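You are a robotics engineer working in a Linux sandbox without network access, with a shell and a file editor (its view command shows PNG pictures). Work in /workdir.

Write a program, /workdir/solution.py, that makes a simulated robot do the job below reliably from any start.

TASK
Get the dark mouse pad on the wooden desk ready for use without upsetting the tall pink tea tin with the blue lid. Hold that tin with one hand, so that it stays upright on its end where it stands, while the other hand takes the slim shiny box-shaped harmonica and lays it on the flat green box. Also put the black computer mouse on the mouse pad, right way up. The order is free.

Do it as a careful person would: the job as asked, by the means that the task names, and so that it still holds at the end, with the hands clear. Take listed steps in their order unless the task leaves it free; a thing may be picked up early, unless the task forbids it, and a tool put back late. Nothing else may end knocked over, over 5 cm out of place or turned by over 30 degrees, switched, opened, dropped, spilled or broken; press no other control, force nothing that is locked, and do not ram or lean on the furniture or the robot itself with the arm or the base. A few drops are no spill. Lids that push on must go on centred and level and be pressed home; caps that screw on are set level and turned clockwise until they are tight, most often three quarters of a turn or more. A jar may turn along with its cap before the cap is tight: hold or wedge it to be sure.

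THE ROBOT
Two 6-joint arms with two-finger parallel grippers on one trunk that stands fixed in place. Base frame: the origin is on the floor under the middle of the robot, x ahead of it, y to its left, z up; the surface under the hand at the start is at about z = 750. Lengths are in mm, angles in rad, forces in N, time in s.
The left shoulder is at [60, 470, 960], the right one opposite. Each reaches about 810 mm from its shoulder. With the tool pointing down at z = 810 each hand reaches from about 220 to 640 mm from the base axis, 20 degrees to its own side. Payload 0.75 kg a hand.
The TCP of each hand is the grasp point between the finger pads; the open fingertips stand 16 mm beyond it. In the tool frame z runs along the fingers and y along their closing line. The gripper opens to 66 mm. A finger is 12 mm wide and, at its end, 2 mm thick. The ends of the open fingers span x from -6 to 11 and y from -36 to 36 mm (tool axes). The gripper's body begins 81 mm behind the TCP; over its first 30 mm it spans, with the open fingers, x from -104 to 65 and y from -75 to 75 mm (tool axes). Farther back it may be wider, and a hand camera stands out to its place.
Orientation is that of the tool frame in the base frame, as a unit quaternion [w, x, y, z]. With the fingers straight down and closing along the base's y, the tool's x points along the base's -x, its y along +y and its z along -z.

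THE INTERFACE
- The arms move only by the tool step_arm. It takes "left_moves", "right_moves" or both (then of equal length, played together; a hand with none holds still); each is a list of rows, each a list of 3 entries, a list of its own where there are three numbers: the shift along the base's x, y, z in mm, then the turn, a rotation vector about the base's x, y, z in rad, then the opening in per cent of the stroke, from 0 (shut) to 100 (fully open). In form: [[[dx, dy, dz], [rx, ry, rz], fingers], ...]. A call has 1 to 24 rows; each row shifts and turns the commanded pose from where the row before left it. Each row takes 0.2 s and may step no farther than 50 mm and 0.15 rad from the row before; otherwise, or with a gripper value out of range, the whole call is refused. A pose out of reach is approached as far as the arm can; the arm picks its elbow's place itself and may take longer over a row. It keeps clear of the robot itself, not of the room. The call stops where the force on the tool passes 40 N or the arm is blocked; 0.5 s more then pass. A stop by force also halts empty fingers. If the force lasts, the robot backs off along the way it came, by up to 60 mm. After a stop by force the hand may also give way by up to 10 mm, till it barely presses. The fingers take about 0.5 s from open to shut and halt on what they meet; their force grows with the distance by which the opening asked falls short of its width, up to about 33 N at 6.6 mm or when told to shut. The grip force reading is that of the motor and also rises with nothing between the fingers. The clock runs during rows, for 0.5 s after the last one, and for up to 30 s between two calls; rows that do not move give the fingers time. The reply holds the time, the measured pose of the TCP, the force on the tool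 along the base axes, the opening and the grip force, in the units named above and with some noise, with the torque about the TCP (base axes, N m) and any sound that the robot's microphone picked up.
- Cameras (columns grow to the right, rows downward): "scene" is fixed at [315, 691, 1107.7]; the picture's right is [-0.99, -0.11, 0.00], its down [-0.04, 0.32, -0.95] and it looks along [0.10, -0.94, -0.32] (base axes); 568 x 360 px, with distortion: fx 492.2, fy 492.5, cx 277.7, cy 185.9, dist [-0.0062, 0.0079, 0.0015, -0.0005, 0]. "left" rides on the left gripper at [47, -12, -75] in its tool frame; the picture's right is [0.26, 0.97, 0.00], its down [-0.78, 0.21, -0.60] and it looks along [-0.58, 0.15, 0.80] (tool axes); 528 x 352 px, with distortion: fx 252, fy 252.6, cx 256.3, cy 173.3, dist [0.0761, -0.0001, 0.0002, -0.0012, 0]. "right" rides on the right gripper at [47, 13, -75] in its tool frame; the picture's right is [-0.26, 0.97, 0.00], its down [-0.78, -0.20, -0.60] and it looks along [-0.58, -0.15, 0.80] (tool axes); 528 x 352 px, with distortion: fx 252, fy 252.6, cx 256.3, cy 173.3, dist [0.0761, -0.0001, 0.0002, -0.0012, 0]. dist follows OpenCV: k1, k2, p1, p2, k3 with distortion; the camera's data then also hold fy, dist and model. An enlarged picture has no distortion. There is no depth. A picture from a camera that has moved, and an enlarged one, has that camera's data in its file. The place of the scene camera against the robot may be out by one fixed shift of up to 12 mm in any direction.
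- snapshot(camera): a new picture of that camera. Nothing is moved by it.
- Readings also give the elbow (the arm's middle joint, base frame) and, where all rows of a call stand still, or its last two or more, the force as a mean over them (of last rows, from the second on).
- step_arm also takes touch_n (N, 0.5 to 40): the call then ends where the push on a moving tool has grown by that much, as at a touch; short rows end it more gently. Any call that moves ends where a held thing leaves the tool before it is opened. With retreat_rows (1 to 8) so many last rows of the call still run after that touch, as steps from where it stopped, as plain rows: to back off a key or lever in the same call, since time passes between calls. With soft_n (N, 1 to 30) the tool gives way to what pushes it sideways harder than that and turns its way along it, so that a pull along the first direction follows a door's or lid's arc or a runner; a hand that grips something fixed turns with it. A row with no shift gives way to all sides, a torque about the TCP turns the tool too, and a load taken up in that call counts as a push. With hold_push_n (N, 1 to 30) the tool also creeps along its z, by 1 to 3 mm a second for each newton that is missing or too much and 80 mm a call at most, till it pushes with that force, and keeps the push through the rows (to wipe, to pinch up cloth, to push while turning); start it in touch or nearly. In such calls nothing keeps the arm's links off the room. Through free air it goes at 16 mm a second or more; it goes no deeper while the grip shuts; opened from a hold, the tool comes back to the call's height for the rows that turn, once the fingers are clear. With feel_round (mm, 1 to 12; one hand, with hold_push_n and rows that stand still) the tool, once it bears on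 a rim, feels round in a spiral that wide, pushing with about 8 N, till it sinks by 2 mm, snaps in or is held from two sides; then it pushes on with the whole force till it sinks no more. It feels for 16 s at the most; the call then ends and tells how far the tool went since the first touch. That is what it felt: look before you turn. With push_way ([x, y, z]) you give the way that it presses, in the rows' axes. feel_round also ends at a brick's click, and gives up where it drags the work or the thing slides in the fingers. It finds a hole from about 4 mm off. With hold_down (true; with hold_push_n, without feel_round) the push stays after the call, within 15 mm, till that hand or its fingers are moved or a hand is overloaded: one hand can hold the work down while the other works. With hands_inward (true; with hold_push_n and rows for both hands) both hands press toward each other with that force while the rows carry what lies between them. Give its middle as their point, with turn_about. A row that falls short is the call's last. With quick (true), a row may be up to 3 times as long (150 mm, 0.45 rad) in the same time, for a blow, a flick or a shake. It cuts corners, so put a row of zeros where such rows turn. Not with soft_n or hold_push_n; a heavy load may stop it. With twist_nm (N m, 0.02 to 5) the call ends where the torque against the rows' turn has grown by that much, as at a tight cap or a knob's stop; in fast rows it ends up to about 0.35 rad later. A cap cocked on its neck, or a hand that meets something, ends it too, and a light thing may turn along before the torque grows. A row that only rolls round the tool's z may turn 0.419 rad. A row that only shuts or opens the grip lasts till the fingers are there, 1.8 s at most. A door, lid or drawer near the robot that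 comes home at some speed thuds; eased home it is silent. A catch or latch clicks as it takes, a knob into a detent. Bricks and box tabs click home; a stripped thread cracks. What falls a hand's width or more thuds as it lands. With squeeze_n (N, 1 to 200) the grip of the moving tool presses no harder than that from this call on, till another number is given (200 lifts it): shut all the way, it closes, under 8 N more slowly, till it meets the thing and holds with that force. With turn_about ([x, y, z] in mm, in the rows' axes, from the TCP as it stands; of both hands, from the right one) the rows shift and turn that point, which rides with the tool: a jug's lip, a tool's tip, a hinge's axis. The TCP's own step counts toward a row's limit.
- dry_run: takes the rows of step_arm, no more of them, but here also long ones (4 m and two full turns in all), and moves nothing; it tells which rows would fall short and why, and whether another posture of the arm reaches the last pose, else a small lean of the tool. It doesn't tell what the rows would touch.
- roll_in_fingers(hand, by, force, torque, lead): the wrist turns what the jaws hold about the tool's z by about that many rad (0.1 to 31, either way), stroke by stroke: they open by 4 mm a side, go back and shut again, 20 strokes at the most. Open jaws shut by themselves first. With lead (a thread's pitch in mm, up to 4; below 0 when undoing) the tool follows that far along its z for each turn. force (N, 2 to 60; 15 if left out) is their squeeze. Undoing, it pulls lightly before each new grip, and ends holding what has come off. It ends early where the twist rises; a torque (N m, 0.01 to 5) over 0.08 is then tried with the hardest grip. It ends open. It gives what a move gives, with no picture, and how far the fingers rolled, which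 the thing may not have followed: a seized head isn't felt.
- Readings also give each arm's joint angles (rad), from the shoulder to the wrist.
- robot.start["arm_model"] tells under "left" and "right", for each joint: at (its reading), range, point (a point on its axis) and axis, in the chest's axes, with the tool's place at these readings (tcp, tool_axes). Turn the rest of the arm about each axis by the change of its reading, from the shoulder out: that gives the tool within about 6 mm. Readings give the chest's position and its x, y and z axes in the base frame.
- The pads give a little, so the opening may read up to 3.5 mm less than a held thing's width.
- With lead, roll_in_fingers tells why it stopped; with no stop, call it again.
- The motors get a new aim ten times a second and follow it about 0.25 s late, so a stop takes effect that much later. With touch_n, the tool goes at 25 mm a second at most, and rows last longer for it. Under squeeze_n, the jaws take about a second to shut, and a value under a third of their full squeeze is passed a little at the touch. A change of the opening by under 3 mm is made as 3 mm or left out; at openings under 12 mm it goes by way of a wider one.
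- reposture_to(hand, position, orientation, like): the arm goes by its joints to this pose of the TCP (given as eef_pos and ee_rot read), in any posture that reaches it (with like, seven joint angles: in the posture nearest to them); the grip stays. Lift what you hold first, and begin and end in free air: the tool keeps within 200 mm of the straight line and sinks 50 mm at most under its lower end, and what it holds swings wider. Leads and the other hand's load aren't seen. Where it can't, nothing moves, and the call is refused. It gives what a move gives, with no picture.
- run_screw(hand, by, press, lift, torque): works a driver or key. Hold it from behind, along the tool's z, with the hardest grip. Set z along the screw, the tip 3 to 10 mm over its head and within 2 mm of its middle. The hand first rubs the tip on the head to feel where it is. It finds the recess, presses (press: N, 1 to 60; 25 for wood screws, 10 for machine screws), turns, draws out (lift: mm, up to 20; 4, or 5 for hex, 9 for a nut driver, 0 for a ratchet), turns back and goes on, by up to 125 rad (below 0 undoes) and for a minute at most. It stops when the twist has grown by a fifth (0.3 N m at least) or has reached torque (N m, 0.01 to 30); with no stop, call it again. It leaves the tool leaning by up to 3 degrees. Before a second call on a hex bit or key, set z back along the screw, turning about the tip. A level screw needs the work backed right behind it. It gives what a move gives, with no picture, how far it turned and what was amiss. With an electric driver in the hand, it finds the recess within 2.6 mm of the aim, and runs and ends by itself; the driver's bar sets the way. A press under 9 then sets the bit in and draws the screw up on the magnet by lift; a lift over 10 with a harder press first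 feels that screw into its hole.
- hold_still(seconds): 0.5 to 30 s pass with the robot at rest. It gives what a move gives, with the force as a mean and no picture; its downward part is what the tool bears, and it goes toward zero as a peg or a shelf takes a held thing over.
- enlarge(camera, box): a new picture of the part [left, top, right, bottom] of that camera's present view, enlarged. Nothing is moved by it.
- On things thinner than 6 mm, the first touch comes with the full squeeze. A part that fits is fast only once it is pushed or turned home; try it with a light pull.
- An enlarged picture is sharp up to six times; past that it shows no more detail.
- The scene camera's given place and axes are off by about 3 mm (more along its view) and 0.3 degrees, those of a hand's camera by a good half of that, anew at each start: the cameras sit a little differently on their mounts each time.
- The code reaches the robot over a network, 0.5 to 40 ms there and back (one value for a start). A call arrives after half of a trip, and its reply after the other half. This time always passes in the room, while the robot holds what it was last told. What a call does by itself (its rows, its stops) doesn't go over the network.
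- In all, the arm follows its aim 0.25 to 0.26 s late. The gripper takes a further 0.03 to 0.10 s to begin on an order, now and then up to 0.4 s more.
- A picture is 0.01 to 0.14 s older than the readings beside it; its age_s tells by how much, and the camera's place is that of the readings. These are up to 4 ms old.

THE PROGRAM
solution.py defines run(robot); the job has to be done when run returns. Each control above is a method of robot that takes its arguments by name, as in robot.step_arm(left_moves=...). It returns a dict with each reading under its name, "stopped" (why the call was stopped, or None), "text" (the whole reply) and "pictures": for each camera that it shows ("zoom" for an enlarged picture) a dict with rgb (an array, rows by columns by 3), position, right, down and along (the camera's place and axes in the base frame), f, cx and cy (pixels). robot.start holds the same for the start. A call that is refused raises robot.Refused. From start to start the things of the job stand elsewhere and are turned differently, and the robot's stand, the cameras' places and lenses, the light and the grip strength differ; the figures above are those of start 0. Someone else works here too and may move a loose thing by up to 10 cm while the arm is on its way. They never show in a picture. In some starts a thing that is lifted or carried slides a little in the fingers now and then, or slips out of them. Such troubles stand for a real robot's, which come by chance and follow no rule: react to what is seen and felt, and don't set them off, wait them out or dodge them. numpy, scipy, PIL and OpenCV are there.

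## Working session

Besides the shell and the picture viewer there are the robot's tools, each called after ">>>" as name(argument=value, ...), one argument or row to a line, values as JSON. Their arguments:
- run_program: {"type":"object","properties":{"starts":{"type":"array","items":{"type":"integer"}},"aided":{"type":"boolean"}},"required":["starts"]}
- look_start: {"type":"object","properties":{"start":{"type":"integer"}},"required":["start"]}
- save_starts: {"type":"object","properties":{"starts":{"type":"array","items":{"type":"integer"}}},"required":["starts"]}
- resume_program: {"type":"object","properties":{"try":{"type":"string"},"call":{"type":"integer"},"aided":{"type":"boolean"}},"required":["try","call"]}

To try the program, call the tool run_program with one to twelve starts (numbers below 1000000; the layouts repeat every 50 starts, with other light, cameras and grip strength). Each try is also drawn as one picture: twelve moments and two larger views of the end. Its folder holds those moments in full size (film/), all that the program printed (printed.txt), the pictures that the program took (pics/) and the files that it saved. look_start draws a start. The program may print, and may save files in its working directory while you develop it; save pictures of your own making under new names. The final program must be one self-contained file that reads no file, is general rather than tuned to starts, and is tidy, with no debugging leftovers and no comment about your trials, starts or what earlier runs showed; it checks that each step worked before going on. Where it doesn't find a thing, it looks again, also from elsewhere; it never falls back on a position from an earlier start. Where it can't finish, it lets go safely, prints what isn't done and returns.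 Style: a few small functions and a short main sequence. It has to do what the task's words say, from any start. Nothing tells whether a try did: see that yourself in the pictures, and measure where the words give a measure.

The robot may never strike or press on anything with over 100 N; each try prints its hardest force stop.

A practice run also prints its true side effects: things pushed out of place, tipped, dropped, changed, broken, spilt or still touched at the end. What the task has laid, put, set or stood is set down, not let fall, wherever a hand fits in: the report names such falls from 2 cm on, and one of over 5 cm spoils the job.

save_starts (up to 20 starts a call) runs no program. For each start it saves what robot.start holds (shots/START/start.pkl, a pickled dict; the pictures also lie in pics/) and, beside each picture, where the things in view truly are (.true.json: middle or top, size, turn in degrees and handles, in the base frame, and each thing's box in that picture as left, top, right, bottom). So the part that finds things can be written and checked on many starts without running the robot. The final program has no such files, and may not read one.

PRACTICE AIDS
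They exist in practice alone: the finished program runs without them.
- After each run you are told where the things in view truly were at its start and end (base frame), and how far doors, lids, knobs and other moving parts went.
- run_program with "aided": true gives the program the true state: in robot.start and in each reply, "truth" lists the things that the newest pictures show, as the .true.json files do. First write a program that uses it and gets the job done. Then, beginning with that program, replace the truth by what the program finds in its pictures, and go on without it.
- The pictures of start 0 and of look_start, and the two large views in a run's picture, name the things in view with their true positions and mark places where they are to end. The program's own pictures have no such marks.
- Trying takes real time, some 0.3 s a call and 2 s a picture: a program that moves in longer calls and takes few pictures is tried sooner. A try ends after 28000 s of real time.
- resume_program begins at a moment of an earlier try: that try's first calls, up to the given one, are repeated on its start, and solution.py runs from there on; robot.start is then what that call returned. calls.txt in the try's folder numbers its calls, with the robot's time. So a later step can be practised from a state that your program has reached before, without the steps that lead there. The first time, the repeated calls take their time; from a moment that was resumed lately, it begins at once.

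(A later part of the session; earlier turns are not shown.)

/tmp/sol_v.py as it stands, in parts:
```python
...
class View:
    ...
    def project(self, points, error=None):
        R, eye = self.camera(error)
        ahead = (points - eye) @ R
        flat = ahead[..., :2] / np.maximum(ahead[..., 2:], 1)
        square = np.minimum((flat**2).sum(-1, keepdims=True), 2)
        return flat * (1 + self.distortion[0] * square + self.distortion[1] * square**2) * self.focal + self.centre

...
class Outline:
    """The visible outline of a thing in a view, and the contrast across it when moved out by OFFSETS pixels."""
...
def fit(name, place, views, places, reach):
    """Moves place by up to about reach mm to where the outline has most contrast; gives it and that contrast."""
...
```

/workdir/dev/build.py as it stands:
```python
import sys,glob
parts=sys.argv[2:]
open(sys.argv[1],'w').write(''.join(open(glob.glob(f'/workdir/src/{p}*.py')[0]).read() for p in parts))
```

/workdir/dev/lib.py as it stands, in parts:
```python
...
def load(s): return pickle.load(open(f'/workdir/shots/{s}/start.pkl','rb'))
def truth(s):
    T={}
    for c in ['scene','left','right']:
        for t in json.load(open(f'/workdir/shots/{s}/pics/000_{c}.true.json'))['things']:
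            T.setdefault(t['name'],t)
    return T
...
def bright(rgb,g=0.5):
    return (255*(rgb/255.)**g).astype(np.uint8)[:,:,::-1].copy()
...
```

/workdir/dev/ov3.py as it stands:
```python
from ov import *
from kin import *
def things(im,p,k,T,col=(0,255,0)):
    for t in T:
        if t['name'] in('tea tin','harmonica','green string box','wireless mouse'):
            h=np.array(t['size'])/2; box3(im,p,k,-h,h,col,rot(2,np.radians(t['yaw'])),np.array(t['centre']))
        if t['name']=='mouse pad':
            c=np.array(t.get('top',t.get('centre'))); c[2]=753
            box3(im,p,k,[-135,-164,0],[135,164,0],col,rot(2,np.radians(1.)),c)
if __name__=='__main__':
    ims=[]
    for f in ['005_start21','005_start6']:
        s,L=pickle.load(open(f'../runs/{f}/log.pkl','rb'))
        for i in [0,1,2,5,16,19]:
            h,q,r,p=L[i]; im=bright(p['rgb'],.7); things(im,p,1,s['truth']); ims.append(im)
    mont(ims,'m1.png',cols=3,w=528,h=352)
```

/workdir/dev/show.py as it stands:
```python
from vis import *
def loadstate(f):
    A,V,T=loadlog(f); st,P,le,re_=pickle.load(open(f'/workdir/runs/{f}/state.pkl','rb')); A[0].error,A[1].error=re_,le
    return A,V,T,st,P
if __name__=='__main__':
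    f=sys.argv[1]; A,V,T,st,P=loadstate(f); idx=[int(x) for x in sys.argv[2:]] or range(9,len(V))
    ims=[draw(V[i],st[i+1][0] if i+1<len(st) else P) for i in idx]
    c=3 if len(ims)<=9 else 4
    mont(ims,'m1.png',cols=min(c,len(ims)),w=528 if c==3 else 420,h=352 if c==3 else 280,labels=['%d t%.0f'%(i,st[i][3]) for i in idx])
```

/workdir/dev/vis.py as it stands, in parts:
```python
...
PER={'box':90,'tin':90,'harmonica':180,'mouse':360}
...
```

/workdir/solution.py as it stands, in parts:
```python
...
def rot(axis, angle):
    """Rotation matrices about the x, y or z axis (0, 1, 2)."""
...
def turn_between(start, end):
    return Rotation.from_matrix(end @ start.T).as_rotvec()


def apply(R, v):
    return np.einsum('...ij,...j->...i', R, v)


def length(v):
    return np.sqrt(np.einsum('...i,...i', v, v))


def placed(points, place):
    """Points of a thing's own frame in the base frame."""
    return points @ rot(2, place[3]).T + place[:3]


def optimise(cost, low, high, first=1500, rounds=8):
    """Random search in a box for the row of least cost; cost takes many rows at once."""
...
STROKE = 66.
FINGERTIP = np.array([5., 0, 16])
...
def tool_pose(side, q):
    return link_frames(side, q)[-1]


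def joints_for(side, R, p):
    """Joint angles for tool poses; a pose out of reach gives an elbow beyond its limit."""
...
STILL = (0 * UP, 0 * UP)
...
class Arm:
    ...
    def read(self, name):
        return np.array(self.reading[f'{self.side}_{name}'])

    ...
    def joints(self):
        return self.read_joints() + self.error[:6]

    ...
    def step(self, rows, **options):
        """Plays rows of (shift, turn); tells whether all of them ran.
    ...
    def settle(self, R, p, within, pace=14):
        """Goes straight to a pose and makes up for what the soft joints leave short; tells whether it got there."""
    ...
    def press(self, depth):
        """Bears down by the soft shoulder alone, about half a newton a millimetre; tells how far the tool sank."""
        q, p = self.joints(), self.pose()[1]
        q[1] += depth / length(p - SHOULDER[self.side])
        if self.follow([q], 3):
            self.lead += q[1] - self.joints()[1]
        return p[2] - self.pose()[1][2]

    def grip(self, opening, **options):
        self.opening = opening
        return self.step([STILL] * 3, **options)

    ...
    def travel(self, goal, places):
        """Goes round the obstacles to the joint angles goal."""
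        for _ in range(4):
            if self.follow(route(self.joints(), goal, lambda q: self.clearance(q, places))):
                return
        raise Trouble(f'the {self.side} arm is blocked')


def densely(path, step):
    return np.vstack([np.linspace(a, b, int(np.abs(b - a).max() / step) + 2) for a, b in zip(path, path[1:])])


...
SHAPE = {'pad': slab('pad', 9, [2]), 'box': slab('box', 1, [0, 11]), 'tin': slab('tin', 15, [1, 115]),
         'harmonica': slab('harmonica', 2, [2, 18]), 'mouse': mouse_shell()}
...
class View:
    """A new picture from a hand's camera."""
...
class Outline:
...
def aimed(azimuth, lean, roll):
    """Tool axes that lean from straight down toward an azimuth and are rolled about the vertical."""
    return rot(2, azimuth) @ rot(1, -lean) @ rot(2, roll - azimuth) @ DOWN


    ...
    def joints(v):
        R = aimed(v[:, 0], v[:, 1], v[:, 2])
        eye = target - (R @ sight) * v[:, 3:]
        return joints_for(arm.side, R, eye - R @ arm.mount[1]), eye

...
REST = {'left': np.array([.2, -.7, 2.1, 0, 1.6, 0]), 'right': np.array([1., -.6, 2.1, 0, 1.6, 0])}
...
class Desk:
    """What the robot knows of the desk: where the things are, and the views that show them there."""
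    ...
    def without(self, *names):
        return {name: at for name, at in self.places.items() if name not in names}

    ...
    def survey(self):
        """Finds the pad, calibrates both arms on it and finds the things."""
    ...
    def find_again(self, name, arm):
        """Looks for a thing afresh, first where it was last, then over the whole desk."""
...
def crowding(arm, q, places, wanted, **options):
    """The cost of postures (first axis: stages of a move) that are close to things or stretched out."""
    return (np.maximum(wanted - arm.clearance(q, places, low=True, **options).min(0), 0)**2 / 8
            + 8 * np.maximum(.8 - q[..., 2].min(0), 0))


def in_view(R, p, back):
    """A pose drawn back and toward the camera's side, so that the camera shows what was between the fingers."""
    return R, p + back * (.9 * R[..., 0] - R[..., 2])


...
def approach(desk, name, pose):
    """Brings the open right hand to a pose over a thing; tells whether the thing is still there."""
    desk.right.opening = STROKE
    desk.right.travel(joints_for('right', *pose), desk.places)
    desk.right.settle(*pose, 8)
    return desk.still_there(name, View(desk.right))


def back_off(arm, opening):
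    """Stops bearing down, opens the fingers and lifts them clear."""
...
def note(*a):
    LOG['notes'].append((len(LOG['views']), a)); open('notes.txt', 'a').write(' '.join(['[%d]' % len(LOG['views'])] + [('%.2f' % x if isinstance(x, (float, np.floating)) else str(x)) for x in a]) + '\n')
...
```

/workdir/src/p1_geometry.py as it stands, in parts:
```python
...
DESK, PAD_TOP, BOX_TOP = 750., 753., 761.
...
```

```bash
cd /workdir; cat src/w4_roll.py; head -5 runs/022_start20/calls.txt; grep -n snapshot runs/022_start20/calls.txt | sed -n '17,21p' | cut -c1-100; python - <<'E'
import pickle
S=pickle.load(open('/workdir/runs/022_start20/log.pkl','rb'))[0]
for t in S['truth']:
    if 'mouse' in t['name'] or 'harm' in t['name']: print(t)
E
```

```text
def run(robot):
    desk = Desk(robot); desk.survey(); arm = desk.right
    desk.left.travel(REST['left'], desk.places)
    def T():
        m = [t for t in arm.reading['truth'] if t['name'] == {'mouse': 'wireless mouse'}.get(name, name)]
        return np.array([*m[0]['centre'], m[0]['yaw'], m[0]['tilt']]) if m else np.zeros(5)
    def B(): return ' '.join('%s=%.1f' % (t['name'].replace('mouse', '').replace('button', '').strip(), t['now']) for t in arm.reading['truth'] if abs(t.get('now', 0)) > .05)
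    def D(a, b): d = a - b; d[3] = (d[3] + 180) % 360 - 180; return d.round()
    home = dict(desk.places)
    for name, roll, along, soft in TRIALS:
        low, high, usual = [list(x) for x in GRASPS[name]]; low[2], high[2], low[4], high[4] = roll - .001, roll + .001, along - .1, along + .1; low[3], high[3] = -.02, .02; usual[2] = usual[4] = np.inf
        GRASPS[name] = low, high, usual
        v, cost = plan_grasp(desk, name, desk.places[name])
        if cost > 14: note('SKIP', name, roll, cost); continue
        if not approach(desk, name, grasp_pose(name, desk.places[name], v, 25, 50)):
            desk.find_again(name, arm); continue
        arm.opening = OPENING[name]
        arm.settle(*grasp_pose(name, desk.places[name], v, 30), 3)
        arm.settle(*grasp_pose(name, desk.places[name], v, 18), 2, 8)
        arm.settle(*grasp_pose(name, desk.places[name], v, 1), 3, 5)
        arm.press(7)
        off = (arm.pose()[1] - grasp_pose(name, desk.places[name], v)[1]) @ rot(2, desk.places[name][3]); t0 = T()
        arm.grip(0, squeeze_n=soft); View(arm); w0, t1, b1 = arm.read('grip_width'), T(), B()
        load = Load(desk, name); start = load.place()
        angle = .4 if np.sin(start[3] - home[name][3]) < .05 else -.4
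        arm.follow(joints_for('right', *load.tool(np.linspace(start, np.r_[home[name][:2], start[2], start[3] + angle], 8))), 8); w1, t2, b2, mid = arm.read('grip_width'), T(), B(), load.place()
        arm.grip(0, squeeze_n=28); w2, t3, b3 = arm.read('grip_width'), T(), B()
        arm.follow([joints_for('right', *load.tool(mid + (0, 0, 18, 0)))], 6); w3, t4 = arm.read('grip_width'), T()
        note('TRY', name[:3], roll, along, soft, 'p %.1f' % v[1], 'off', off.round(), 'close', w0, D(t1, t0), b1, '| turn %.0f' % np.degrees((mid[3] - start[3] + 3.14) % 6.28 - 3.14), w1, D(t2, t1), b2, '| hard', w2, D(t3, t2), b3, '| lift %.0f' % (load.place()[2] - mid[2]), w3, D(t4, t3), B())
        arm.settle(*load.tool(mid + (0, 0, 2, 0)), 3, 6)
        back_off(arm, OPENING[name]); arm.settle(arm.pose()[0], arm.pose()[1] + 20 * UP, 8)
        d = D(T(), t0); desk.places[name] = desk.places[name] + (d[0], d[1], 0, np.radians(d[3])); desk.sightings[name] = []
        if T()[4] > 20: note('TIPPED'); return
TRIALS = [('mouse', r, a, 8) for r, a in ((-.2, -13), (.2, -17), (-.3, -13), (.3, -17), (-.45, -13), (.45, -17), (-.6, -15), (.6, -19))] + [('harmonica', r, 0, 8) for r in (.3, -.3, .45, -.45, .6, -.6)]
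1 2.9 s step_arm
2 2.9 s snapshot
3 8.6 s step_arm
4 11.5 s step_arm
5 17.1 s step_arm
101:101 343.4 s snapshot
103:103 344.6 s snapshot
113:113 406.0 s snapshot
128:128 439.6 s snapshot
131:131 459.1 s snapshot
{'name': 'harmonica', 'centre': [569.0, 28.0, 763.0], 'size': [102.0, 28.0, 21.0], 'yaw': 130.0, 'tilt': 0, 'foot_top_z': [753.0, 774.0]}
{'name': 'wireless mouse', 'centre': [622.0, -150.0, 769.0], 'size': [63.0, 117.0, 38.0], 'yaw': 177.0, 'tilt': 0, 'foot_top_z': [750.0, 788.0]}
{'name': 'mouse pad', 'top': [555.0, 91.0, 753.0], 'size': [288.0, 230.0], 'yaw': -90.0}
```

```bash
cd /workdir; cat > src/w5_drag.py <<'E'

def run(robot):
    desk = Desk(robot); desk.survey(); arm = desk.right
    desk.left.travel(REST['left'], desk.places)
    def T():
        m = [t for t in arm.reading['truth'] if t['name'] == {'mouse': 'wireless mouse'}.get(name, name)]
        return np.array([*m[0]['centre'], m[0]['yaw'], m[0]['tilt']]) if m else np.zeros(5)
    def B(): return ' '.join('%s=%.1f' % (t['name'].replace('mouse', '').replace('button', '').strip(), t['now']) for t in arm.reading['truth'] if abs(t.get('now', 0)) > .05)
    def D(a, b): d = a - b; d[3] = (d[3] + 180) % 360 - 180; return d.round()
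    for name, along, across, depth, shift, twist in TRIALS:
        place = desk.places[name]; shift = np.r_[shift, 0.]; top = SHAPE[name][np.abs(SHAPE[name][:, 0] - along) < 9 + 50 * (name != 'mouse'), 2].max()
        def pose(w, share=0, up=0, back=0):
            R = rot(2, share * twist) @ aimed(*w.T)
            return in_view(R, placed(np.array([along, across, top + 3 + up]), place) + share * shift - R @ FINGERTIP, back)
        def cost(w):
            poses = [pose(w, *s) for s in ((0, 15, 45), (0, 15), (0,), (.5,), (1,))]; R, p = poses[0]
            sight = apply(np.swapaxes(R, 1, 2), place[:3] - p) - desk.right.mount[1]
            return (crowding(arm, np.stack([joints_for('right', *x) for x in poses]), desk.without(name), 14, opening=0) + w[:, 1]**2
                    + 20 * np.maximum(.93 - sight @ desk.right.mount[0][:, 2] / length(sight), 0))
        w, c = optimise(cost, [-1.5, 0, -4], [2, 1.1, 4])
        if c > 12: note('SKIP', name, c); continue
        if not approach(desk, name, pose(w, 0, 15, 45)):
            desk.find_again(name, arm); continue
        place = desk.places[name]; t0 = T()
        arm.grip(0, squeeze_n=10)
        arm.settle(*pose(w, 0, 18), 3); arm.settle(*pose(w, 0, 6), 2.5, 6)
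        sunk = arm.press(6 + depth); t1, f1, (R, p) = T(), arm.read('wrist_force'), arm.pose()
        path = [joints_for('right', rot(2, s * twist) @ R, p + R @ FINGERTIP + s * shift - rot(2, s * twist) @ R @ FINGERTIP) for s in np.linspace(0, 1, 8)[1:]]
        q = densely(np.vstack([arm.joints(), *path]), .002) - arm.error[:6]; q[:, 1] += arm.lead
        RR, pp = tool_pose('right', q[np.linspace(0, len(q) - 1, 12).astype(int)])
        arm.step([(pp[k + 1] - pp[k], turn_between(RR[k], RR[k + 1])) for k in range(11)] + [STILL] * 2)
        t2, b2, f2 = T(), B(), arm.read('wrist_force'); R2, p2 = arm.pose()
        back_off(arm, 0); arm.grip(STROKE); arm.settle(*in_view(*arm.pose(), 30), 8); View(arm)
        note('TRY', name[:3], along, across, depth, shift[:2], twist, 'lean %.2f c %.0f' % (w[1], c), 'sunk %.0f' % sunk, 'Fz', f1[2], D(t1, t0), '| tip', (p2 + R2 @ FINGERTIP - p - R @ FINGERTIP).round(), D(t2, t1), b2, 'F', f2, '|', D(T(), t2))
        d = D(T(), t0); desk.places[name] = desk.places[name] + (d[0], d[1], 0, np.radians(d[3]))
        if T()[4] > 20: note('TIPPED'); return
TRIALS = [('mouse', -22, 0, 8, (-45, -10), 0), ('mouse', -22, 0, 14, (-35, 0), 0), ('mouse', -22, 0, 14, (50, 0), 0), ('mouse', -22, 0, 20, (-45, 0), 0), ('mouse', -22, 0, 14, (0, 0), -.5),
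          ('mouse', -38, 0, 14, (20, 0), 0), ('harmonica', 0, 0, 12, (-30, -20), 0), ('harmonica', 0, 0, 20, (-20, -20), 0), ('harmonica', 0, 0, 14, (0, 0), .5), ('harmonica', 35, 0, 14, (-20, -20), 0)]
E
python dev/build.py solution.py p1 p2 p3 p4 p5 w5 x0
```

```text
(no output)
```

>>> run_program(
  starts=[20],
  aided=true,
)

```text
start 20: the program ran to its end; ended at 338 s after 148 calls; force stops 0; side effects: none; picture: runs/023_start20/film.png
truly, at the start (base frame, mm): tea tin middle [561.0, 175.0, 809.0], turned 63.0 degrees; harmonica middle [569.0, 28.0, 763.0], turned 130.0 degrees; green string box middle [391.0, -159.0, 755.0], turned -144.0 degrees; wireless mouse middle [622.0, -150.0, 769.0], turned 177.0 degrees; mouse pad top [555.0, 91.0, 753.0], turned -90.0 degrees; foam windscreen middle [344.0, 292.0, 981.0], turned 136.0 degrees; microphone middle [337.0, 287.0, 949.0], turned to -0.0 degrees (shut -25.0, open 25.0); microphone mute button middle [307.0, 275.0, 925.0], slid to -0.0 (shut 0.0, open 2.0); microphone plug middle [319.0, 273.0, 866.0], turned -90.0 degrees; microphone cable middle [345.0, 296.0, 868.0]; computer glass door middle [542.0, -257.0, 958.0], turned to 0.0 degrees (shut 0.0, open 42.0); toy robot middle [413.0, -281.0, 820.0], turned -140.0 degrees; boom head middle [389.0, 347.0, 903.0], turned to -0.0 degrees (shut -45.0, open 12.0); green string box flap middle [390.0, -158.0, 761.0], turned to -0.0 degrees (shut 0.0, open 150.0); lid middle [561.0, 175.0, 860.0], turned 63.0 degrees; upper case fan middle [455.0, -460.0, 986.0], turned to 0.0 degrees (shut 0.0, open 360.0)
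truly, at the end (base frame, mm): tea tin middle [561.0, 175.0, 809.0], turned 63.0 degrees; harmonica middle [554.0, 16.0, 767.0], turned 128.0 degrees; green string box middle [391.0, -159.0, 755.0], turned -144.0 degrees; wireless mouse middle [618.0, -195.0, 769.0], turned -171.0 degrees; mouse pad top [555.0, 91.0, 753.0], turned -90.0 degrees; mouse pad middle [555.0, 91.0, 751.0], turned -89.0 degrees; monitor power button middle [714.0, 32.0, 881.0], slid to -0.0 (shut 0.0, open 2.0); lid middle [561.0, 175.0, 860.0], turned 63.0 degrees; green string box flap middle [390.0, -158.0, 761.0], turned to -0.0 degrees (shut 0.0, open 150.0); stitched cloth coaster middle [735.0, -146.0, 753.0], turned -90.0 degrees; green water bottle middle [758.0, -138.0, 887.0], turned -90.0 degrees; foam windscreen middle [344.0, 292.0, 981.0], turned 136.0 degrees; computer glass door middle [542.0, -257.0, 958.0], turned to 0.0 degrees (shut 0.0, open 42.0); microphone middle [337.0, 287.0, 949.0], turned to -0.0 degrees (shut -25.0, open 25.0); end key middle [553.0, 267.0, 780.0], slid to -0.0 (shut 0.0, open 4.0); boom head middle [389.0, 347.0, 903.0], turned to -0.0 degrees (shut -45.0, open 12.0)
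truly, parts that move: microphone turns from -25 (shut) to 25 (open) degrees: -0 at the start, -0 to -0 on the way, -0 at the end; microphone mute button slides from 0 (shut) to 2 (open) mm: -0 at the start, -0 to -0 on the way, -0 at the end; computer glass door turns from 0 (shut) to 42 (open) degrees: 0 at the start, 0 to 0 on the way, 0 at the end; boom head turns from -45 (shut) to 12 (open) degrees: -0 at the start, -0 to -0 on the way, -0 at the end; green string box flap turns from 0 (shut) to 150 (open) degrees: -0 at the start, -0 to -0 on the way, -0 at the end; upper case fan turns from 0 (shut) to 360 (open) degrees: 0 at the start, 0 to 0 on the way, 0 at the end; forward arrow key slides from 0 (shut) to 4 (open) mm: -0 at the start, -0 to -0 on the way, -0 at the end; boom upper arm turns from -12 (shut) to 45 (open) degrees: 0 at the start, 0 to 0 on the way, 0 at the end
```

```bash
cd /workdir; grep -E 'TRY|SKIP|STOP|TIPP' runs/023_start20/notes.txt | sed -E 's/([0-9])\. /\1 /g; s/  */ /g; s/\[ /[/g; s/\.\]/]/g' | cut -c1-220
```

```text
[11] TRY mou -22 0 8 [-45 -10] 0 lean 0.59 c 0 sunk 5 Fz 7.30 [0 0 0 0 0] | tip [-51 -15 -25] [-10 -23 0 6 0] F [18.6 14.2 -6.4] | [0 0 0 0 0]
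[13] TRY mou -22 0 14 [-35 0] 0 lean 0.56 c 0 sunk 9 Fz 10.40 [0 0 0 0 0] | tip [-40 -9 -22] [-5 -11 0 1 0] F [5.6 4 -1.6] | [0 0 0 0 0]
[15] TRY mou -22 0 14 [50 0] 0 lean 0.79 c 1 sunk 4 Fz 12.40 [0 -1 0 0 0] | tip [45 0 -10] [16 -11 1 -3 3] F [-20.5 -14.6 10.5] | [0 0 -1 -1 -3]
[17] TRY mou -22 0 20 [-45 0] 0 lean 0.67 c 0 sunk 8 Fz 11.70 [0 -1 0 0 0] | tip [-47 -2 -12] [-13 2 0 14 0] F [3.9 5 3.4] | [0 0 0 0 0]
[19] TRY mou -22 0 14 [0 0] -0.50 lean 0.78 c 1 sunk 6 Fz 11.90 [0 0 0 0 0] | tip [-0 -0 -2] [1 0 0 0 0] F [-17.1 -15.3 12.1] | [0 0 0 0 0]
[21] TRY mou -38 0 14 [20 0] 0 lean 0.61 c 0 sunk 7 Fz 10.30 [0 0 0 0 0] | tip [17 7 -0] [7 0 0 -5 0] second=0.1 F [-19.7 -12.6 9.7] | [0 0 0 0 0]
[23] TRY har 0 0 12 [-30 -20] 0 lean 0.63 c 0 sunk 0 Fz 11.00 [1 1 0 0 0] | tip [-32 -25 -21] [-16 -13 4 -2 90] F [17.5 16.1 2.3] | [0 0 0 0 0]
[23] TIPPED
```

```bash
cd /workdir/dev; export OMP_NUM_THREADS=1 OPENBLAS_NUM_THREADS=1; python hand.py; python -c "
import cv2; im=cv2.imread('m1.png'); print(im.shape); cv2.imwrite('m1.png',im[280:,:])"
```

```text
(864, 1664, 3)
```

View /workdir/dev/m1.png

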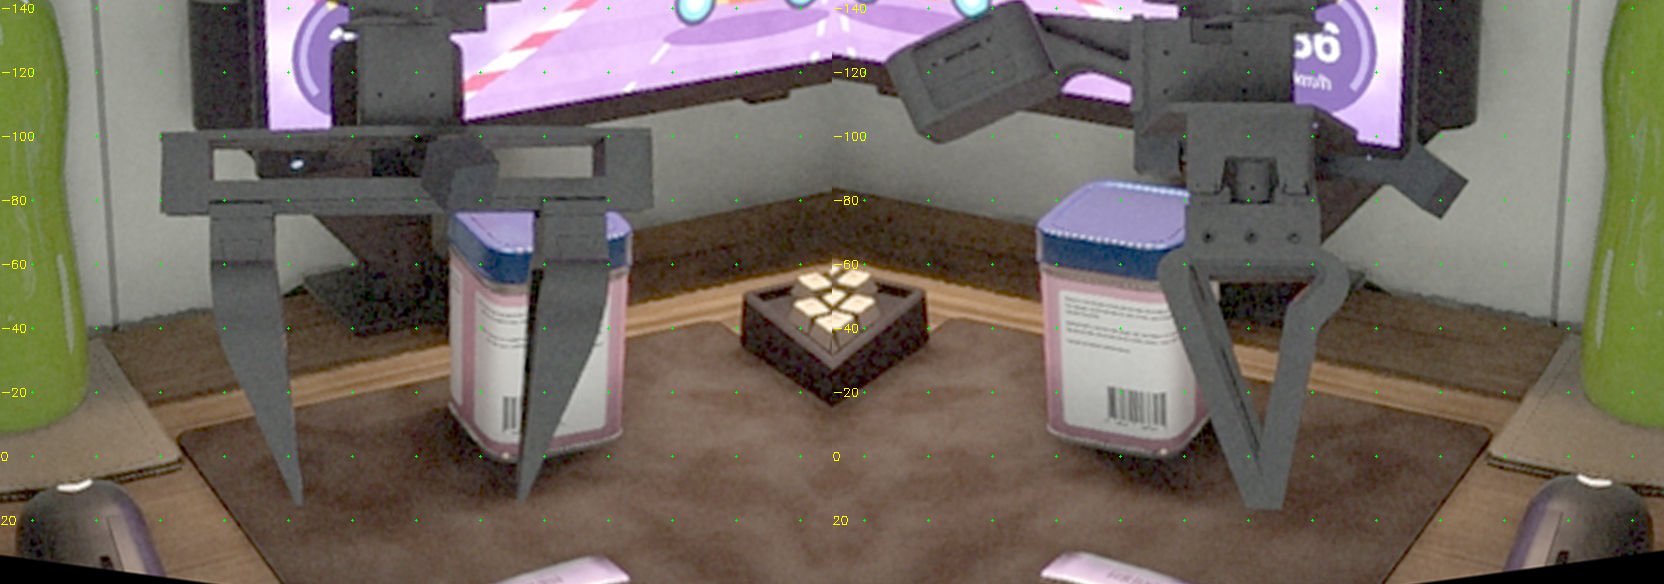

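```bash
cd /workdir/dev; export OMP_NUM_THREADS=1 OPENBLAS_NUM_THREADS=1; cat > data.py <<'E'
"""logged views with the true places in the calibrated frame"""
from show import *
import os
NAMES={'tin':('tea tin',0),'harmonica':('harmonica',0),'box':('green string box',0),'mouse':('wireless mouse',90)}
def runs(*pre): return [os.path.basename(os.path.dirname(f)) for p in pre for f in sorted(glob.glob(f'/workdir/runs/{p}*/state.pkl'))]
def labelled(f):
    A,V,T,st,P=loadstate(f); room=st[9][0]['room']; now={k:v.copy() for k,v in T.items()}; out=[]
    conv=lambda at:np.r_[placed((at[:3]-T['pad'][:3])@rot(2,T['pad'][3]),room),at[3]-T['pad'][3]+room[3]]
    for v,s in zip(V,st):
        seen=set()
        for t in s[2] or []:
            for k,(nm,d) in NAMES.items():
                if t['name']==nm: now[k]=np.r_[t['centre'][:2],t['foot_top_z'][0],np.radians(t['yaw']+d)]; seen.add(k); 
                if t['name']==nm and t.get('tilt',0)>8: seen.discard(k)
        Q={k:conv(at) for k,at in now.items()}; Q['room']=room
        for k in NAMES:
            z=Q[k][2]; Q[k][2]=min((DESK,PAD_TOP,BOX_TOP),key=lambda h:abs(h-z))
            if abs(Q[k][2]-z)>2.5: seen.discard(k)
        v.truth,v.seen,v.run,v.index,v.held=Q,seen,f,len(out),v.open.mean()<.45; out.append(v)
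    return out
def diff(name,at,T):
    d=(at[:3]-T[:3])@rot(2,T[3]); per=np.radians(PER[name]); return np.r_[d[:2],(at[3]-T[3]+per/2)%per-per/2]
if __name__=='__main__':
    ims=[];lab=[]
    for f,i in (('022_start11',10),('022_start11',11),('022_start11',14),('022_start27',10),('022_start34',10),('022_start18',10),('022_start18',14),('022_start34',13)):
        v=labelled(f)[i]; at=v.truth['harmonica']; u=v.project(placed(SHAPE['harmonica'],at)); c=u.mean(0); r=max(np.ptp(u,axis=0).max()*.65,40)
        M=np.float32([[100/r,0,100-c[0]*100/r],[0,100/r,100-c[1]*100/r]]); W=lambda im:cv2.warpAffine(im,M,(200,200),flags=cv2.INTER_CUBIC)
        a=W(bright(v.rgb,.6))
        for p in Outline(v,'harmonica',at,{}).pixels[::2]: cv2.circle(a,tuple(np.int32(M@[*p,1])),1,(0,255,255),-1)
        col=[a]
        for w,k in(((-1.4,0,1.6),90),((1/3,1/3,1/3),90),((2.5,-2.5,0),50)):
            t=W(v.colour@np.float32(w)); col.append(cv2.cvtColor(np.uint8(np.clip(100+k*(t-np.median(t)),0,255)),cv2.COLOR_GRAY2BGR))
        ims.append(np.vstack(col))
    cv2.imwrite('m1.png',np.hstack(ims))
E
python data.py
```

```text
(no output)
```

View /workdir/dev/m1.png

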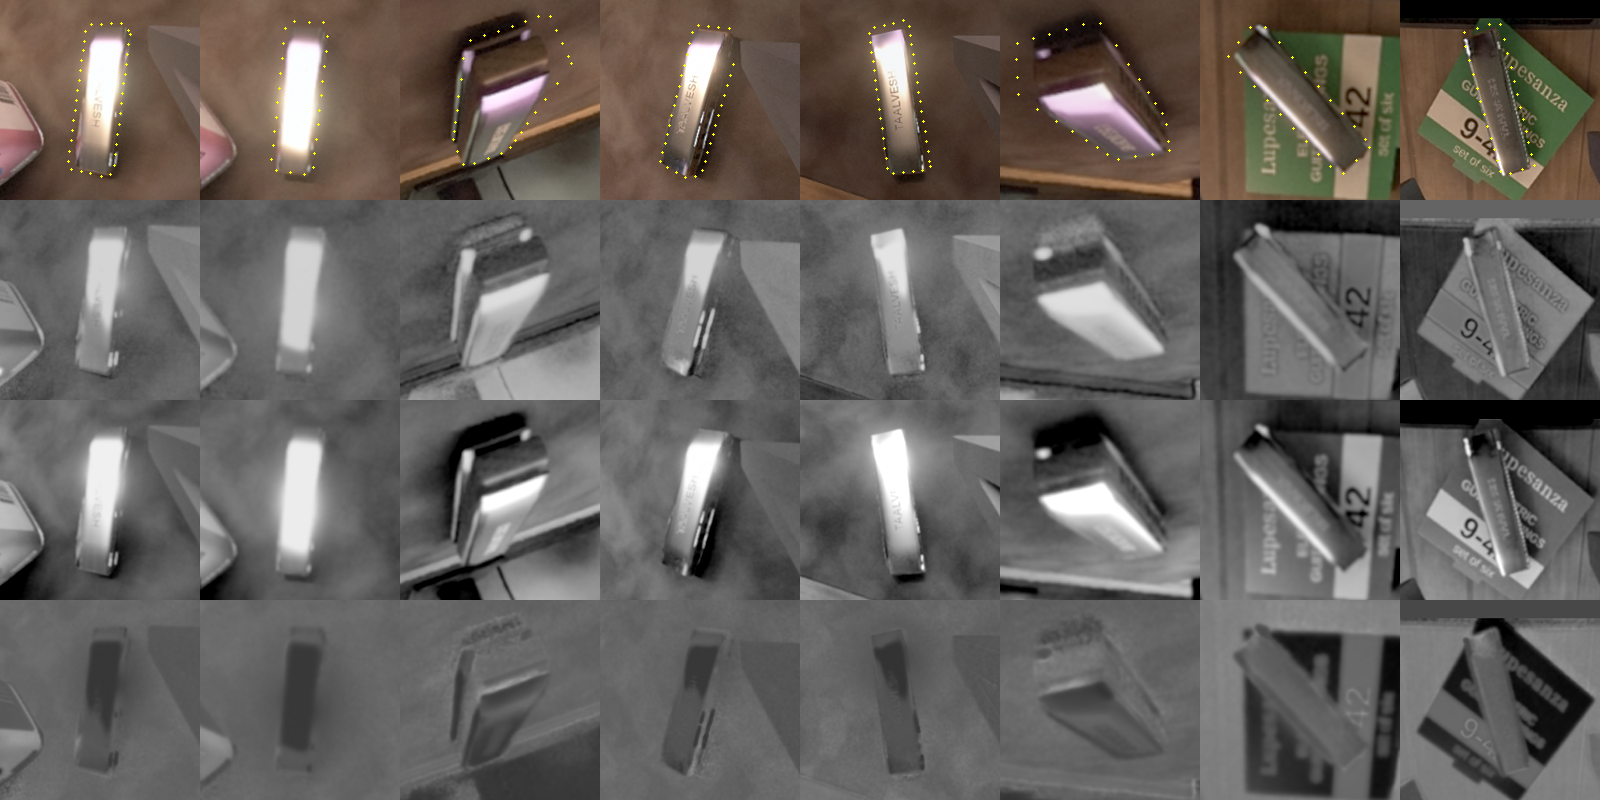

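```bash
cd /workdir/dev; export OMP_NUM_THREADS=1 OPENBLAS_NUM_THREADS=1; cat > hb.py <<'E'
from data import *
import multiprocessing as mp
R=[labelled(f) for f in runs('019','020','021','022')]
base=SHAPE['harmonica'].copy()
def usable(v,z):
    if 'harmonica' not in v.seen or v.truth['harmonica'][2]!=z or v.arm.side!='right' or v.w<60: return False
    return Outline(v,'harmonica',v.truth['harmonica'],v.truth).share>.7
for r in R:
    L=pickle.load(open(f'/workdir/runs/{r[0].run}/log.pkl','rb'))[3]
    for v,l in zip(r,L): v.w=l[3]
Z=BOX_TOP if 'box' in sys.argv else PAD_TOP
U=[v for r in R for v in [v for v in r if usable(v,Z)][:9]]
def cover(L,W,z): return np.array([(x*L/2,y*W/2,z) for x in(1,-1) for y in(1,-1)],float)
def trial(cfg):
    shape,w,sat=cfg; SHAPE['harmonica']=base if shape is None else cover(*shape); rng=np.random.default_rng(1); E=[]
    for v in U:
        T=v.truth['harmonica']; t=v.colour@np.float32(w)
        if sat:
            k=cv2.resize(t,(33,22),interpolation=cv2.INTER_AREA); bg=cv2.resize(cv2.medianBlur(k,5),t.shape[::-1])
            t=sat*np.tanh((t-bg)/sat)
        v.tinted=lambda *a:t
        for _ in range(2):
            d=rng.uniform(-1,1,3)*(9,5,.1); at=T+np.r_[rot(2,T[3])@[d[0],d[1],0],d[2]]
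            p,q=fit('harmonica',at,[v],v.truth,12); E.append([*diff('harmonica',p,T),q,v.index>9])
    E=np.array(E); o=str(cfg)
    for m in(0,1):
        e=np.abs(E[E[:,4]==m])
        if len(e): o+=' | n%d along %.1f %.0f (>7: %d) across %.1f %.0f yaw %.2f q %.2f %.2f'%(len(e),np.median(e[:,0]),e[:,0].max(),(e[:,0]>7).sum(),np.median(e[:,1]),e[:,1].max(),np.percentile(e[:,2],90),np.percentile(e[:,3],5),np.median(e[:,3]))
    return o
if __name__=='__main__':
    C=eval(sys.argv[1])
    with mp.Pool(2) as p:
        for o in p.imap(trial,C): print(o,flush=True)
E
time python hb.py "[(s,w,k) for s in (None,(96,25,19)) for w,k in (((-1.4,0,1.6),0),((-1.4,0,1.6),.6),((-2.8,0,3),0),((-2.8,0,3),.8),((-3,0,3),1.2))]"
```

```text
(None, (-1.4, 0, 1.6), 0) | n148 along 1.4 19 (>7: 29) across 1.4 12 yaw 0.05 q 0.41 0.54 | n82 along 2.7 20 (>7: 16) across 2.3 12 yaw 0.04 q 0.32 0.44
(None, (-1.4, 0, 1.6), 0.6) | n148 along 1.2 14 (>7: 17) across 1.5 11 yaw 0.05 q 0.33 0.43 | n82 along 2.6 18 (>7: 9) across 2.3 19 yaw 0.04 q 0.25 0.36
(None, (-2.8, 0, 3), 0) | n148 along 1.7 23 (>7: 30) across 1.5 12 yaw 0.07 q 0.52 0.65 | n82 along 2.9 19 (>7: 13) across 2.2 7 yaw 0.05 q 0.41 0.57
(None, (-2.8, 0, 3), 0.8) | n148 along 1.2 14 (>7: 15) across 1.6 10 yaw 0.06 q 0.40 0.54 | n82 along 2.8 19 (>7: 8) across 2.3 18 yaw 0.04 q 0.33 0.46
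(None, (-3, 0, 3), 1.2) | n148 along 1.5 15 (>7: 19) across 1.6 12 yaw 0.06 q 0.44 0.56 | n82 along 2.9 20 (>7: 6) across 2.3 6 yaw 0.04 q 0.34 0.47
((96, 25, 19), (-1.4, 0, 1.6), 0) | n148 along 0.9 7 (>7: 0) across 1.1 3 yaw 0.04 q 0.59 0.71 | n82 along 1.4 11 (>7: 3) across 1.6 5 yaw 0.03 q 0.48 0.62
((96, 25, 19), (-1.4, 0, 1.6), 0.6) | n148 along 1.2 6 (>7: 0) across 1.1 4 yaw 0.05 q 0.39 0.48 | n82 along 1.8 18 (>7: 2) across 1.5 5 yaw 0.03 q 0.39 0.48
((96, 25, 19), (-2.8, 0, 3), 0) | n148 along 0.7 7 (>7: 2) across 1.0 4 yaw 0.04 q 0.75 0.86 | n82 along 1.3 12 (>7: 2) across 1.8 5 yaw 0.04 q 0.61 0.79
((96, 25, 19), (-2.8, 0, 3), 0.8) | n148 along 1.1 6 (>7: 0) across 1.2 4 yaw 0.05 q 0.46 0.59 | n82 along 1.7 8 (>7: 1) across 1.6 5 yaw 0.03 q 0.50 0.62
((96, 25, 19), (-3, 0, 3), 1.2) | n148 along 0.9 7 (>7: 0) across 1.1 3 yaw 0.04 q 0.55 0.72 | n82 along 1.6 11 (>7: 3) across 1.6 5 yaw 0.03 q 0.51 0.69
real	0m12.212s
user	0m19.285s
sys	0m1.771s
```

```bash
cd /workdir/dev; export OMP_NUM_THREADS=1 OPENBLAS_NUM_THREADS=1; python hb.py "[((L,W,z),(-2.1,0,2.3),0) for L,W,z in ((92,25,19),(94,25,19),(96,25,19),(98,25,19),(94,23,19),(94,27,19),(94,25,17),(94,25,21))]+[((94,25,19),w,0) for w in ((-2.8,0,3),(-2.8,1,2),(-2,-1,3.2),(-2.5,0,3),(-2,0,2))]" | cut -c1-175; echo; python hb.py "[(s,w,0) for s in (None,(94,25,19),(98,26,17)) for w in ((2.5,-2.5,0),(2,-4,2),(1,-4,3),(3,-5,2.3))]" box | cut -c1-175
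```

```text
((92, 25, 19), (-2.1, 0, 2.3), 0) | n148 along 3.8 12 (>7: 9) across 1.1 4 yaw 0.04 q 0.64 0.80 | n82 along 3.8 9 (>7: 3) across 1.7 5 yaw 0.03 q 0.52 0.73
((94, 25, 19), (-2.1, 0, 2.3), 0) | n148 along 2.4 11 (>7: 6) across 1.1 4 yaw 0.04 q 0.64 0.79 | n82 along 2.1 8 (>7: 2) across 1.7 5 yaw 0.03 q 0.52 0.71
((96, 25, 19), (-2.1, 0, 2.3), 0) | n148 along 0.8 7 (>7: 1) across 1.1 4 yaw 0.04 q 0.68 0.80 | n82 along 1.3 11 (>7: 2) across 1.7 5 yaw 0.03 q 0.55 0.72
((98, 25, 19), (-2.1, 0, 2.3), 0) | n148 along 0.5 8 (>7: 2) across 1.1 4 yaw 0.04 q 0.69 0.80 | n82 along 1.2 23 (>7: 3) across 1.7 5 yaw 0.03 q 0.57 0.72
((94, 23, 19), (-2.1, 0, 2.3), 0) | n148 along 2.3 12 (>7: 4) across 1.3 12 yaw 0.05 q 0.46 0.78 | n82 along 2.3 8 (>7: 1) across 1.4 6 yaw 0.04 q 0.40 0.66
((94, 27, 19), (-2.1, 0, 2.3), 0) | n148 along 2.3 11 (>7: 7) across 1.3 4 yaw 0.04 q 0.59 0.76 | n82 along 2.2 10 (>7: 2) across 2.1 6 yaw 0.04 q 0.47 0.71
((94, 25, 17), (-2.1, 0, 2.3), 0) | n148 along 3.0 12 (>7: 15) across 1.5 5 yaw 0.04 q 0.63 0.79 | n82 along 2.4 9 (>7: 3) across 2.0 7 yaw 0.03 q 0.52 0.70
((94, 25, 21), (-2.1, 0, 2.3), 0) | n148 along 1.9 11 (>7: 3) across 0.8 4 yaw 0.04 q 0.65 0.79 | n82 along 2.0 13 (>7: 8) across 1.7 7 yaw 0.03 q 0.52 0.71
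((94, 25, 19), (-2.8, 0, 3), 0) | n148 along 2.1 11 (>7: 6) across 1.1 4 yaw 0.04 q 0.71 0.85 | n82 along 2.1 9 (>7: 2) across 1.7 5 yaw 0.03 q 0.59 0.77
((94, 25, 19), (-2.8, 1, 2), 0) | n148 along 2.1 11 (>7: 5) across 1.1 3 yaw 0.04 q 0.67 0.81 | n82 along 1.8 10 (>7: 3) across 1.7 5 yaw 0.04 q 0.54 0.72
((94, 25, 19), (-2, -1, 3.2), 0) | n148 along 2.4 11 (>7: 8) across 1.1 4 yaw 0.04 q 0.66 0.82 | n82 along 2.5 9 (>7: 2) across 1.8 5 yaw 0.04 q 0.56 0.74
((94, 25, 19), (-2.5, 0, 3), 0) | n148 along 1.9 12 (>7: 3) across 1.0 4 yaw 0.04 q 0.76 0.88 | n82 along 2.4 10 (>7: 4) across 1.8 5 yaw 0.04 q 0.64 0.80
((94, 25, 19), (-2, 0, 2), 0) | n148 along 2.7 11 (>7: 9) across 1.1 4 yaw 0.04 q 0.54 0.70 | n82 along 1.9 10 (>7: 3) across 1.7 5 yaw 0.03 q 0.46 0.63

(None, (2.5, -2.5, 0), 0) | n26 along 2.2 9 (>7: 3) across 2.3 5 yaw 0.11 q 0.29 0.51
(None, (2, -4, 2), 0) | n26 along 1.7 9 (>7: 5) across 1.0 5 yaw 0.07 q 0.39 0.63
(None, (1, -4, 3), 0) | n26 along 1.6 18 (>7: 5) across 0.9 4 yaw 0.06 q 0.43 0.68
(None, (3, -5, 2.3), 0) | n26 along 2.2 10 (>7: 4) across 2.0 23 yaw 0.09 q 0.44 0.63
((94, 25, 19), (2.5, -2.5, 0), 0) | n26 along 6.3 20 (>7: 10) across 6.5 12 yaw 0.09 q 0.28 0.47
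((94, 25, 19), (2, -4, 2), 0) | n26 along 6.3 13 (>7: 11) across 6.6 18 yaw 0.15 q 0.28 0.46
((94, 25, 19), (1, -4, 3), 0) | n26 along 4.5 21 (>7: 8) across 1.7 7 yaw 0.06 q 0.43 0.59
((94, 25, 19), (3, -5, 2.3), 0) | n26 along 6.1 12 (>7: 9) across 6.6 18 yaw 0.12 q 0.36 0.48
((98, 26, 17), (2.5, -2.5, 0), 0) | n26 along 4.9 20 (>7: 6) across 5.0 9 yaw 0.05 q 0.30 0.46
((98, 26, 17), (2, -4, 2), 0) | n26 along 4.5 15 (>7: 10) across 4.8 18 yaw 0.09 q 0.30 0.51
((98, 26, 17), (1, -4, 3), 0) | n26 along 2.9 14 (>7: 5) across 2.4 6 yaw 0.06 q 0.43 0.63
((98, 26, 17), (3, -5, 2.3), 0) | n26 along 4.0 14 (>7: 10) across 4.4 16 yaw 0.10 q 0.35 0.55
```

```bash
cd /workdir/dev; export OMP_NUM_THREADS=1 OPENBLAS_NUM_THREADS=1; python hb.py "[((L,W,z),(-2.4,0,2.7),0) for L,W,z in ((97,25,20),(98,25,20),(99,25,20),(97,24,20),(97,26,20),(97,25,21))]" | cut -c1-175; echo; python hb.py "[(s,w,0) for s in (None,(97,25,20)) for w in ((0,-3,3),(0,-4,4),(0,-3.5,4),(-1,-2.5,4),(.5,-3.5,3.5),(-2.4,0,2.7))]" box | cut -c1-175
```

```text
((97, 25, 20), (-2.4, 0, 2.7), 0) | n148 along 0.6 7 (>7: 1) across 1.0 4 yaw 0.04 q 0.74 0.86 | n82 along 1.4 23 (>7: 5) across 1.9 6 yaw 0.03 q 0.61 0.78
((98, 25, 20), (-2.4, 0, 2.7), 0) | n148 along 0.5 8 (>7: 2) across 1.0 4 yaw 0.04 q 0.74 0.86 | n82 along 1.4 23 (>7: 5) across 1.9 6 yaw 0.03 q 0.61 0.78
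((99, 25, 20), (-2.4, 0, 2.7), 0) | n148 along 0.5 8 (>7: 2) across 0.9 4 yaw 0.04 q 0.73 0.85 | n82 along 1.4 18 (>7: 5) across 1.9 6 yaw 0.03 q 0.58 0.76
((97, 24, 20), (-2.4, 0, 2.7), 0) | n148 along 0.7 7 (>7: 2) across 0.9 4 yaw 0.04 q 0.72 0.85 | n82 along 1.4 22 (>7: 5) across 1.8 7 yaw 0.04 q 0.63 0.77
((97, 26, 20), (-2.4, 0, 2.7), 0) | n148 along 0.6 7 (>7: 0) across 1.1 3 yaw 0.04 q 0.72 0.87 | n82 along 1.3 22 (>7: 5) across 2.0 6 yaw 0.04 q 0.57 0.77
((97, 25, 21), (-2.4, 0, 2.7), 0) | n148 along 0.6 7 (>7: 0) across 0.9 5 yaw 0.04 q 0.74 0.86 | n82 along 1.5 22 (>7: 6) across 1.7 7 yaw 0.04 q 0.61 0.77

(None, (0, -3, 3), 0) | n26 along 2.0 17 (>7: 6) across 0.9 4 yaw 0.04 q 0.39 0.65
(None, (0, -4, 4), 0) | n26 along 2.0 16 (>7: 6) across 1.0 4 yaw 0.04 q 0.42 0.71
(None, (0, -3.5, 4), 0) | n26 along 1.9 18 (>7: 4) across 1.2 17 yaw 0.06 q 0.45 0.64
(None, (-1, -2.5, 4), 0) | n26 along 2.2 18 (>7: 4) across 2.6 17 yaw 0.05 q 0.29 0.57
(None, (0.5, -3.5, 3.5), 0) | n26 along 1.8 18 (>7: 7) across 1.2 15 yaw 0.06 q 0.43 0.64
(None, (-2.4, 0, 2.7), 0) | n26 along 4.7 22 (>7: 11) across 7.2 18 yaw 0.09 q 0.31 0.41
((97, 25, 20), (0, -3, 3), 0) | n26 along 2.2 25 (>7: 5) across 1.7 8 yaw 0.06 q 0.45 0.65
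((97, 25, 20), (0, -4, 4), 0) | n26 along 2.4 24 (>7: 4) across 1.7 8 yaw 0.06 q 0.52 0.72
((97, 25, 20), (0, -3.5, 4), 0) | n26 along 2.4 15 (>7: 3) across 2.1 10 yaw 0.04 q 0.49 0.69
((97, 25, 20), (-1, -2.5, 4), 0) | n26 along 1.9 16 (>7: 2) across 1.8 4 yaw 0.04 q 0.50 0.72
((97, 25, 20), (0.5, -3.5, 3.5), 0) | n26 along 2.3 23 (>7: 5) across 2.0 10 yaw 0.05 q 0.45 0.65
((97, 25, 20), (-2.4, 0, 2.7), 0) | n26 along 1.3 20 (>7: 7) across 1.7 4 yaw 0.04 q 0.38 0.55
```

```bash
cd /workdir/dev; export OMP_NUM_THREADS=1 OPENBLAS_NUM_THREADS=1; C="[((98,25,20),w,0) for w in ((-1.5,-1.5,3.2),(-1.5,-2,3.8),(-1.2,-2.4,3.9),(-2,-1.5,3.8),(-1,-2,3.2))]"; python hb.py "$C" | cut -c1-175; echo; python hb.py "$C" box | cut -c1-175
```

```text
((98, 25, 20), (-1.5, -1.5, 3.2), 0) | n148 along 0.6 8 (>7: 2) across 1.0 4 yaw 0.04 q 0.68 0.83 | n82 along 1.5 23 (>7: 7) across 1.8 6 yaw 0.03 q 0.55 0.73
((98, 25, 20), (-1.5, -2, 3.8), 0) | n148 along 0.6 8 (>7: 2) across 1.0 4 yaw 0.04 q 0.72 0.87 | n82 along 1.6 23 (>7: 9) across 1.9 6 yaw 0.03 q 0.59 0.77
((98, 25, 20), (-1.2, -2.4, 3.9), 0) | n148 along 0.6 8 (>7: 2) across 1.0 4 yaw 0.04 q 0.71 0.86 | n82 along 1.6 16 (>7: 9) across 1.9 6 yaw 0.04 q 0.57 0.76
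((98, 25, 20), (-2, -1.5, 3.8), 0) | n148 along 0.5 8 (>7: 2) across 1.0 4 yaw 0.04 q 0.75 0.88 | n82 along 1.5 13 (>7: 6) across 1.9 6 yaw 0.03 q 0.62 0.79
((98, 25, 20), (-1, -2, 3.2), 0) | n148 along 0.6 8 (>7: 2) across 1.1 4 yaw 0.04 q 0.65 0.80 | n82 along 1.5 22 (>7: 9) across 1.8 6 yaw 0.04 q 0.51 0.71

((98, 25, 20), (-1.5, -1.5, 3.2), 0) | n26 along 1.4 19 (>7: 3) across 1.7 4 yaw 0.05 q 0.49 0.67
((98, 25, 20), (-1.5, -2, 3.8), 0) | n26 along 1.5 16 (>7: 2) across 1.6 4 yaw 0.05 q 0.52 0.72
((98, 25, 20), (-1.2, -2.4, 3.9), 0) | n26 along 1.6 16 (>7: 2) across 1.7 5 yaw 0.04 q 0.52 0.72
((98, 25, 20), (-2, -1.5, 3.8), 0) | n26 along 1.2 20 (>7: 3) across 1.6 4 yaw 0.05 q 0.52 0.69
((98, 25, 20), (-1, -2, 3.2), 0) | n26 along 1.6 16 (>7: 2) across 1.7 4 yaw 0.04 q 0.49 0.68
```

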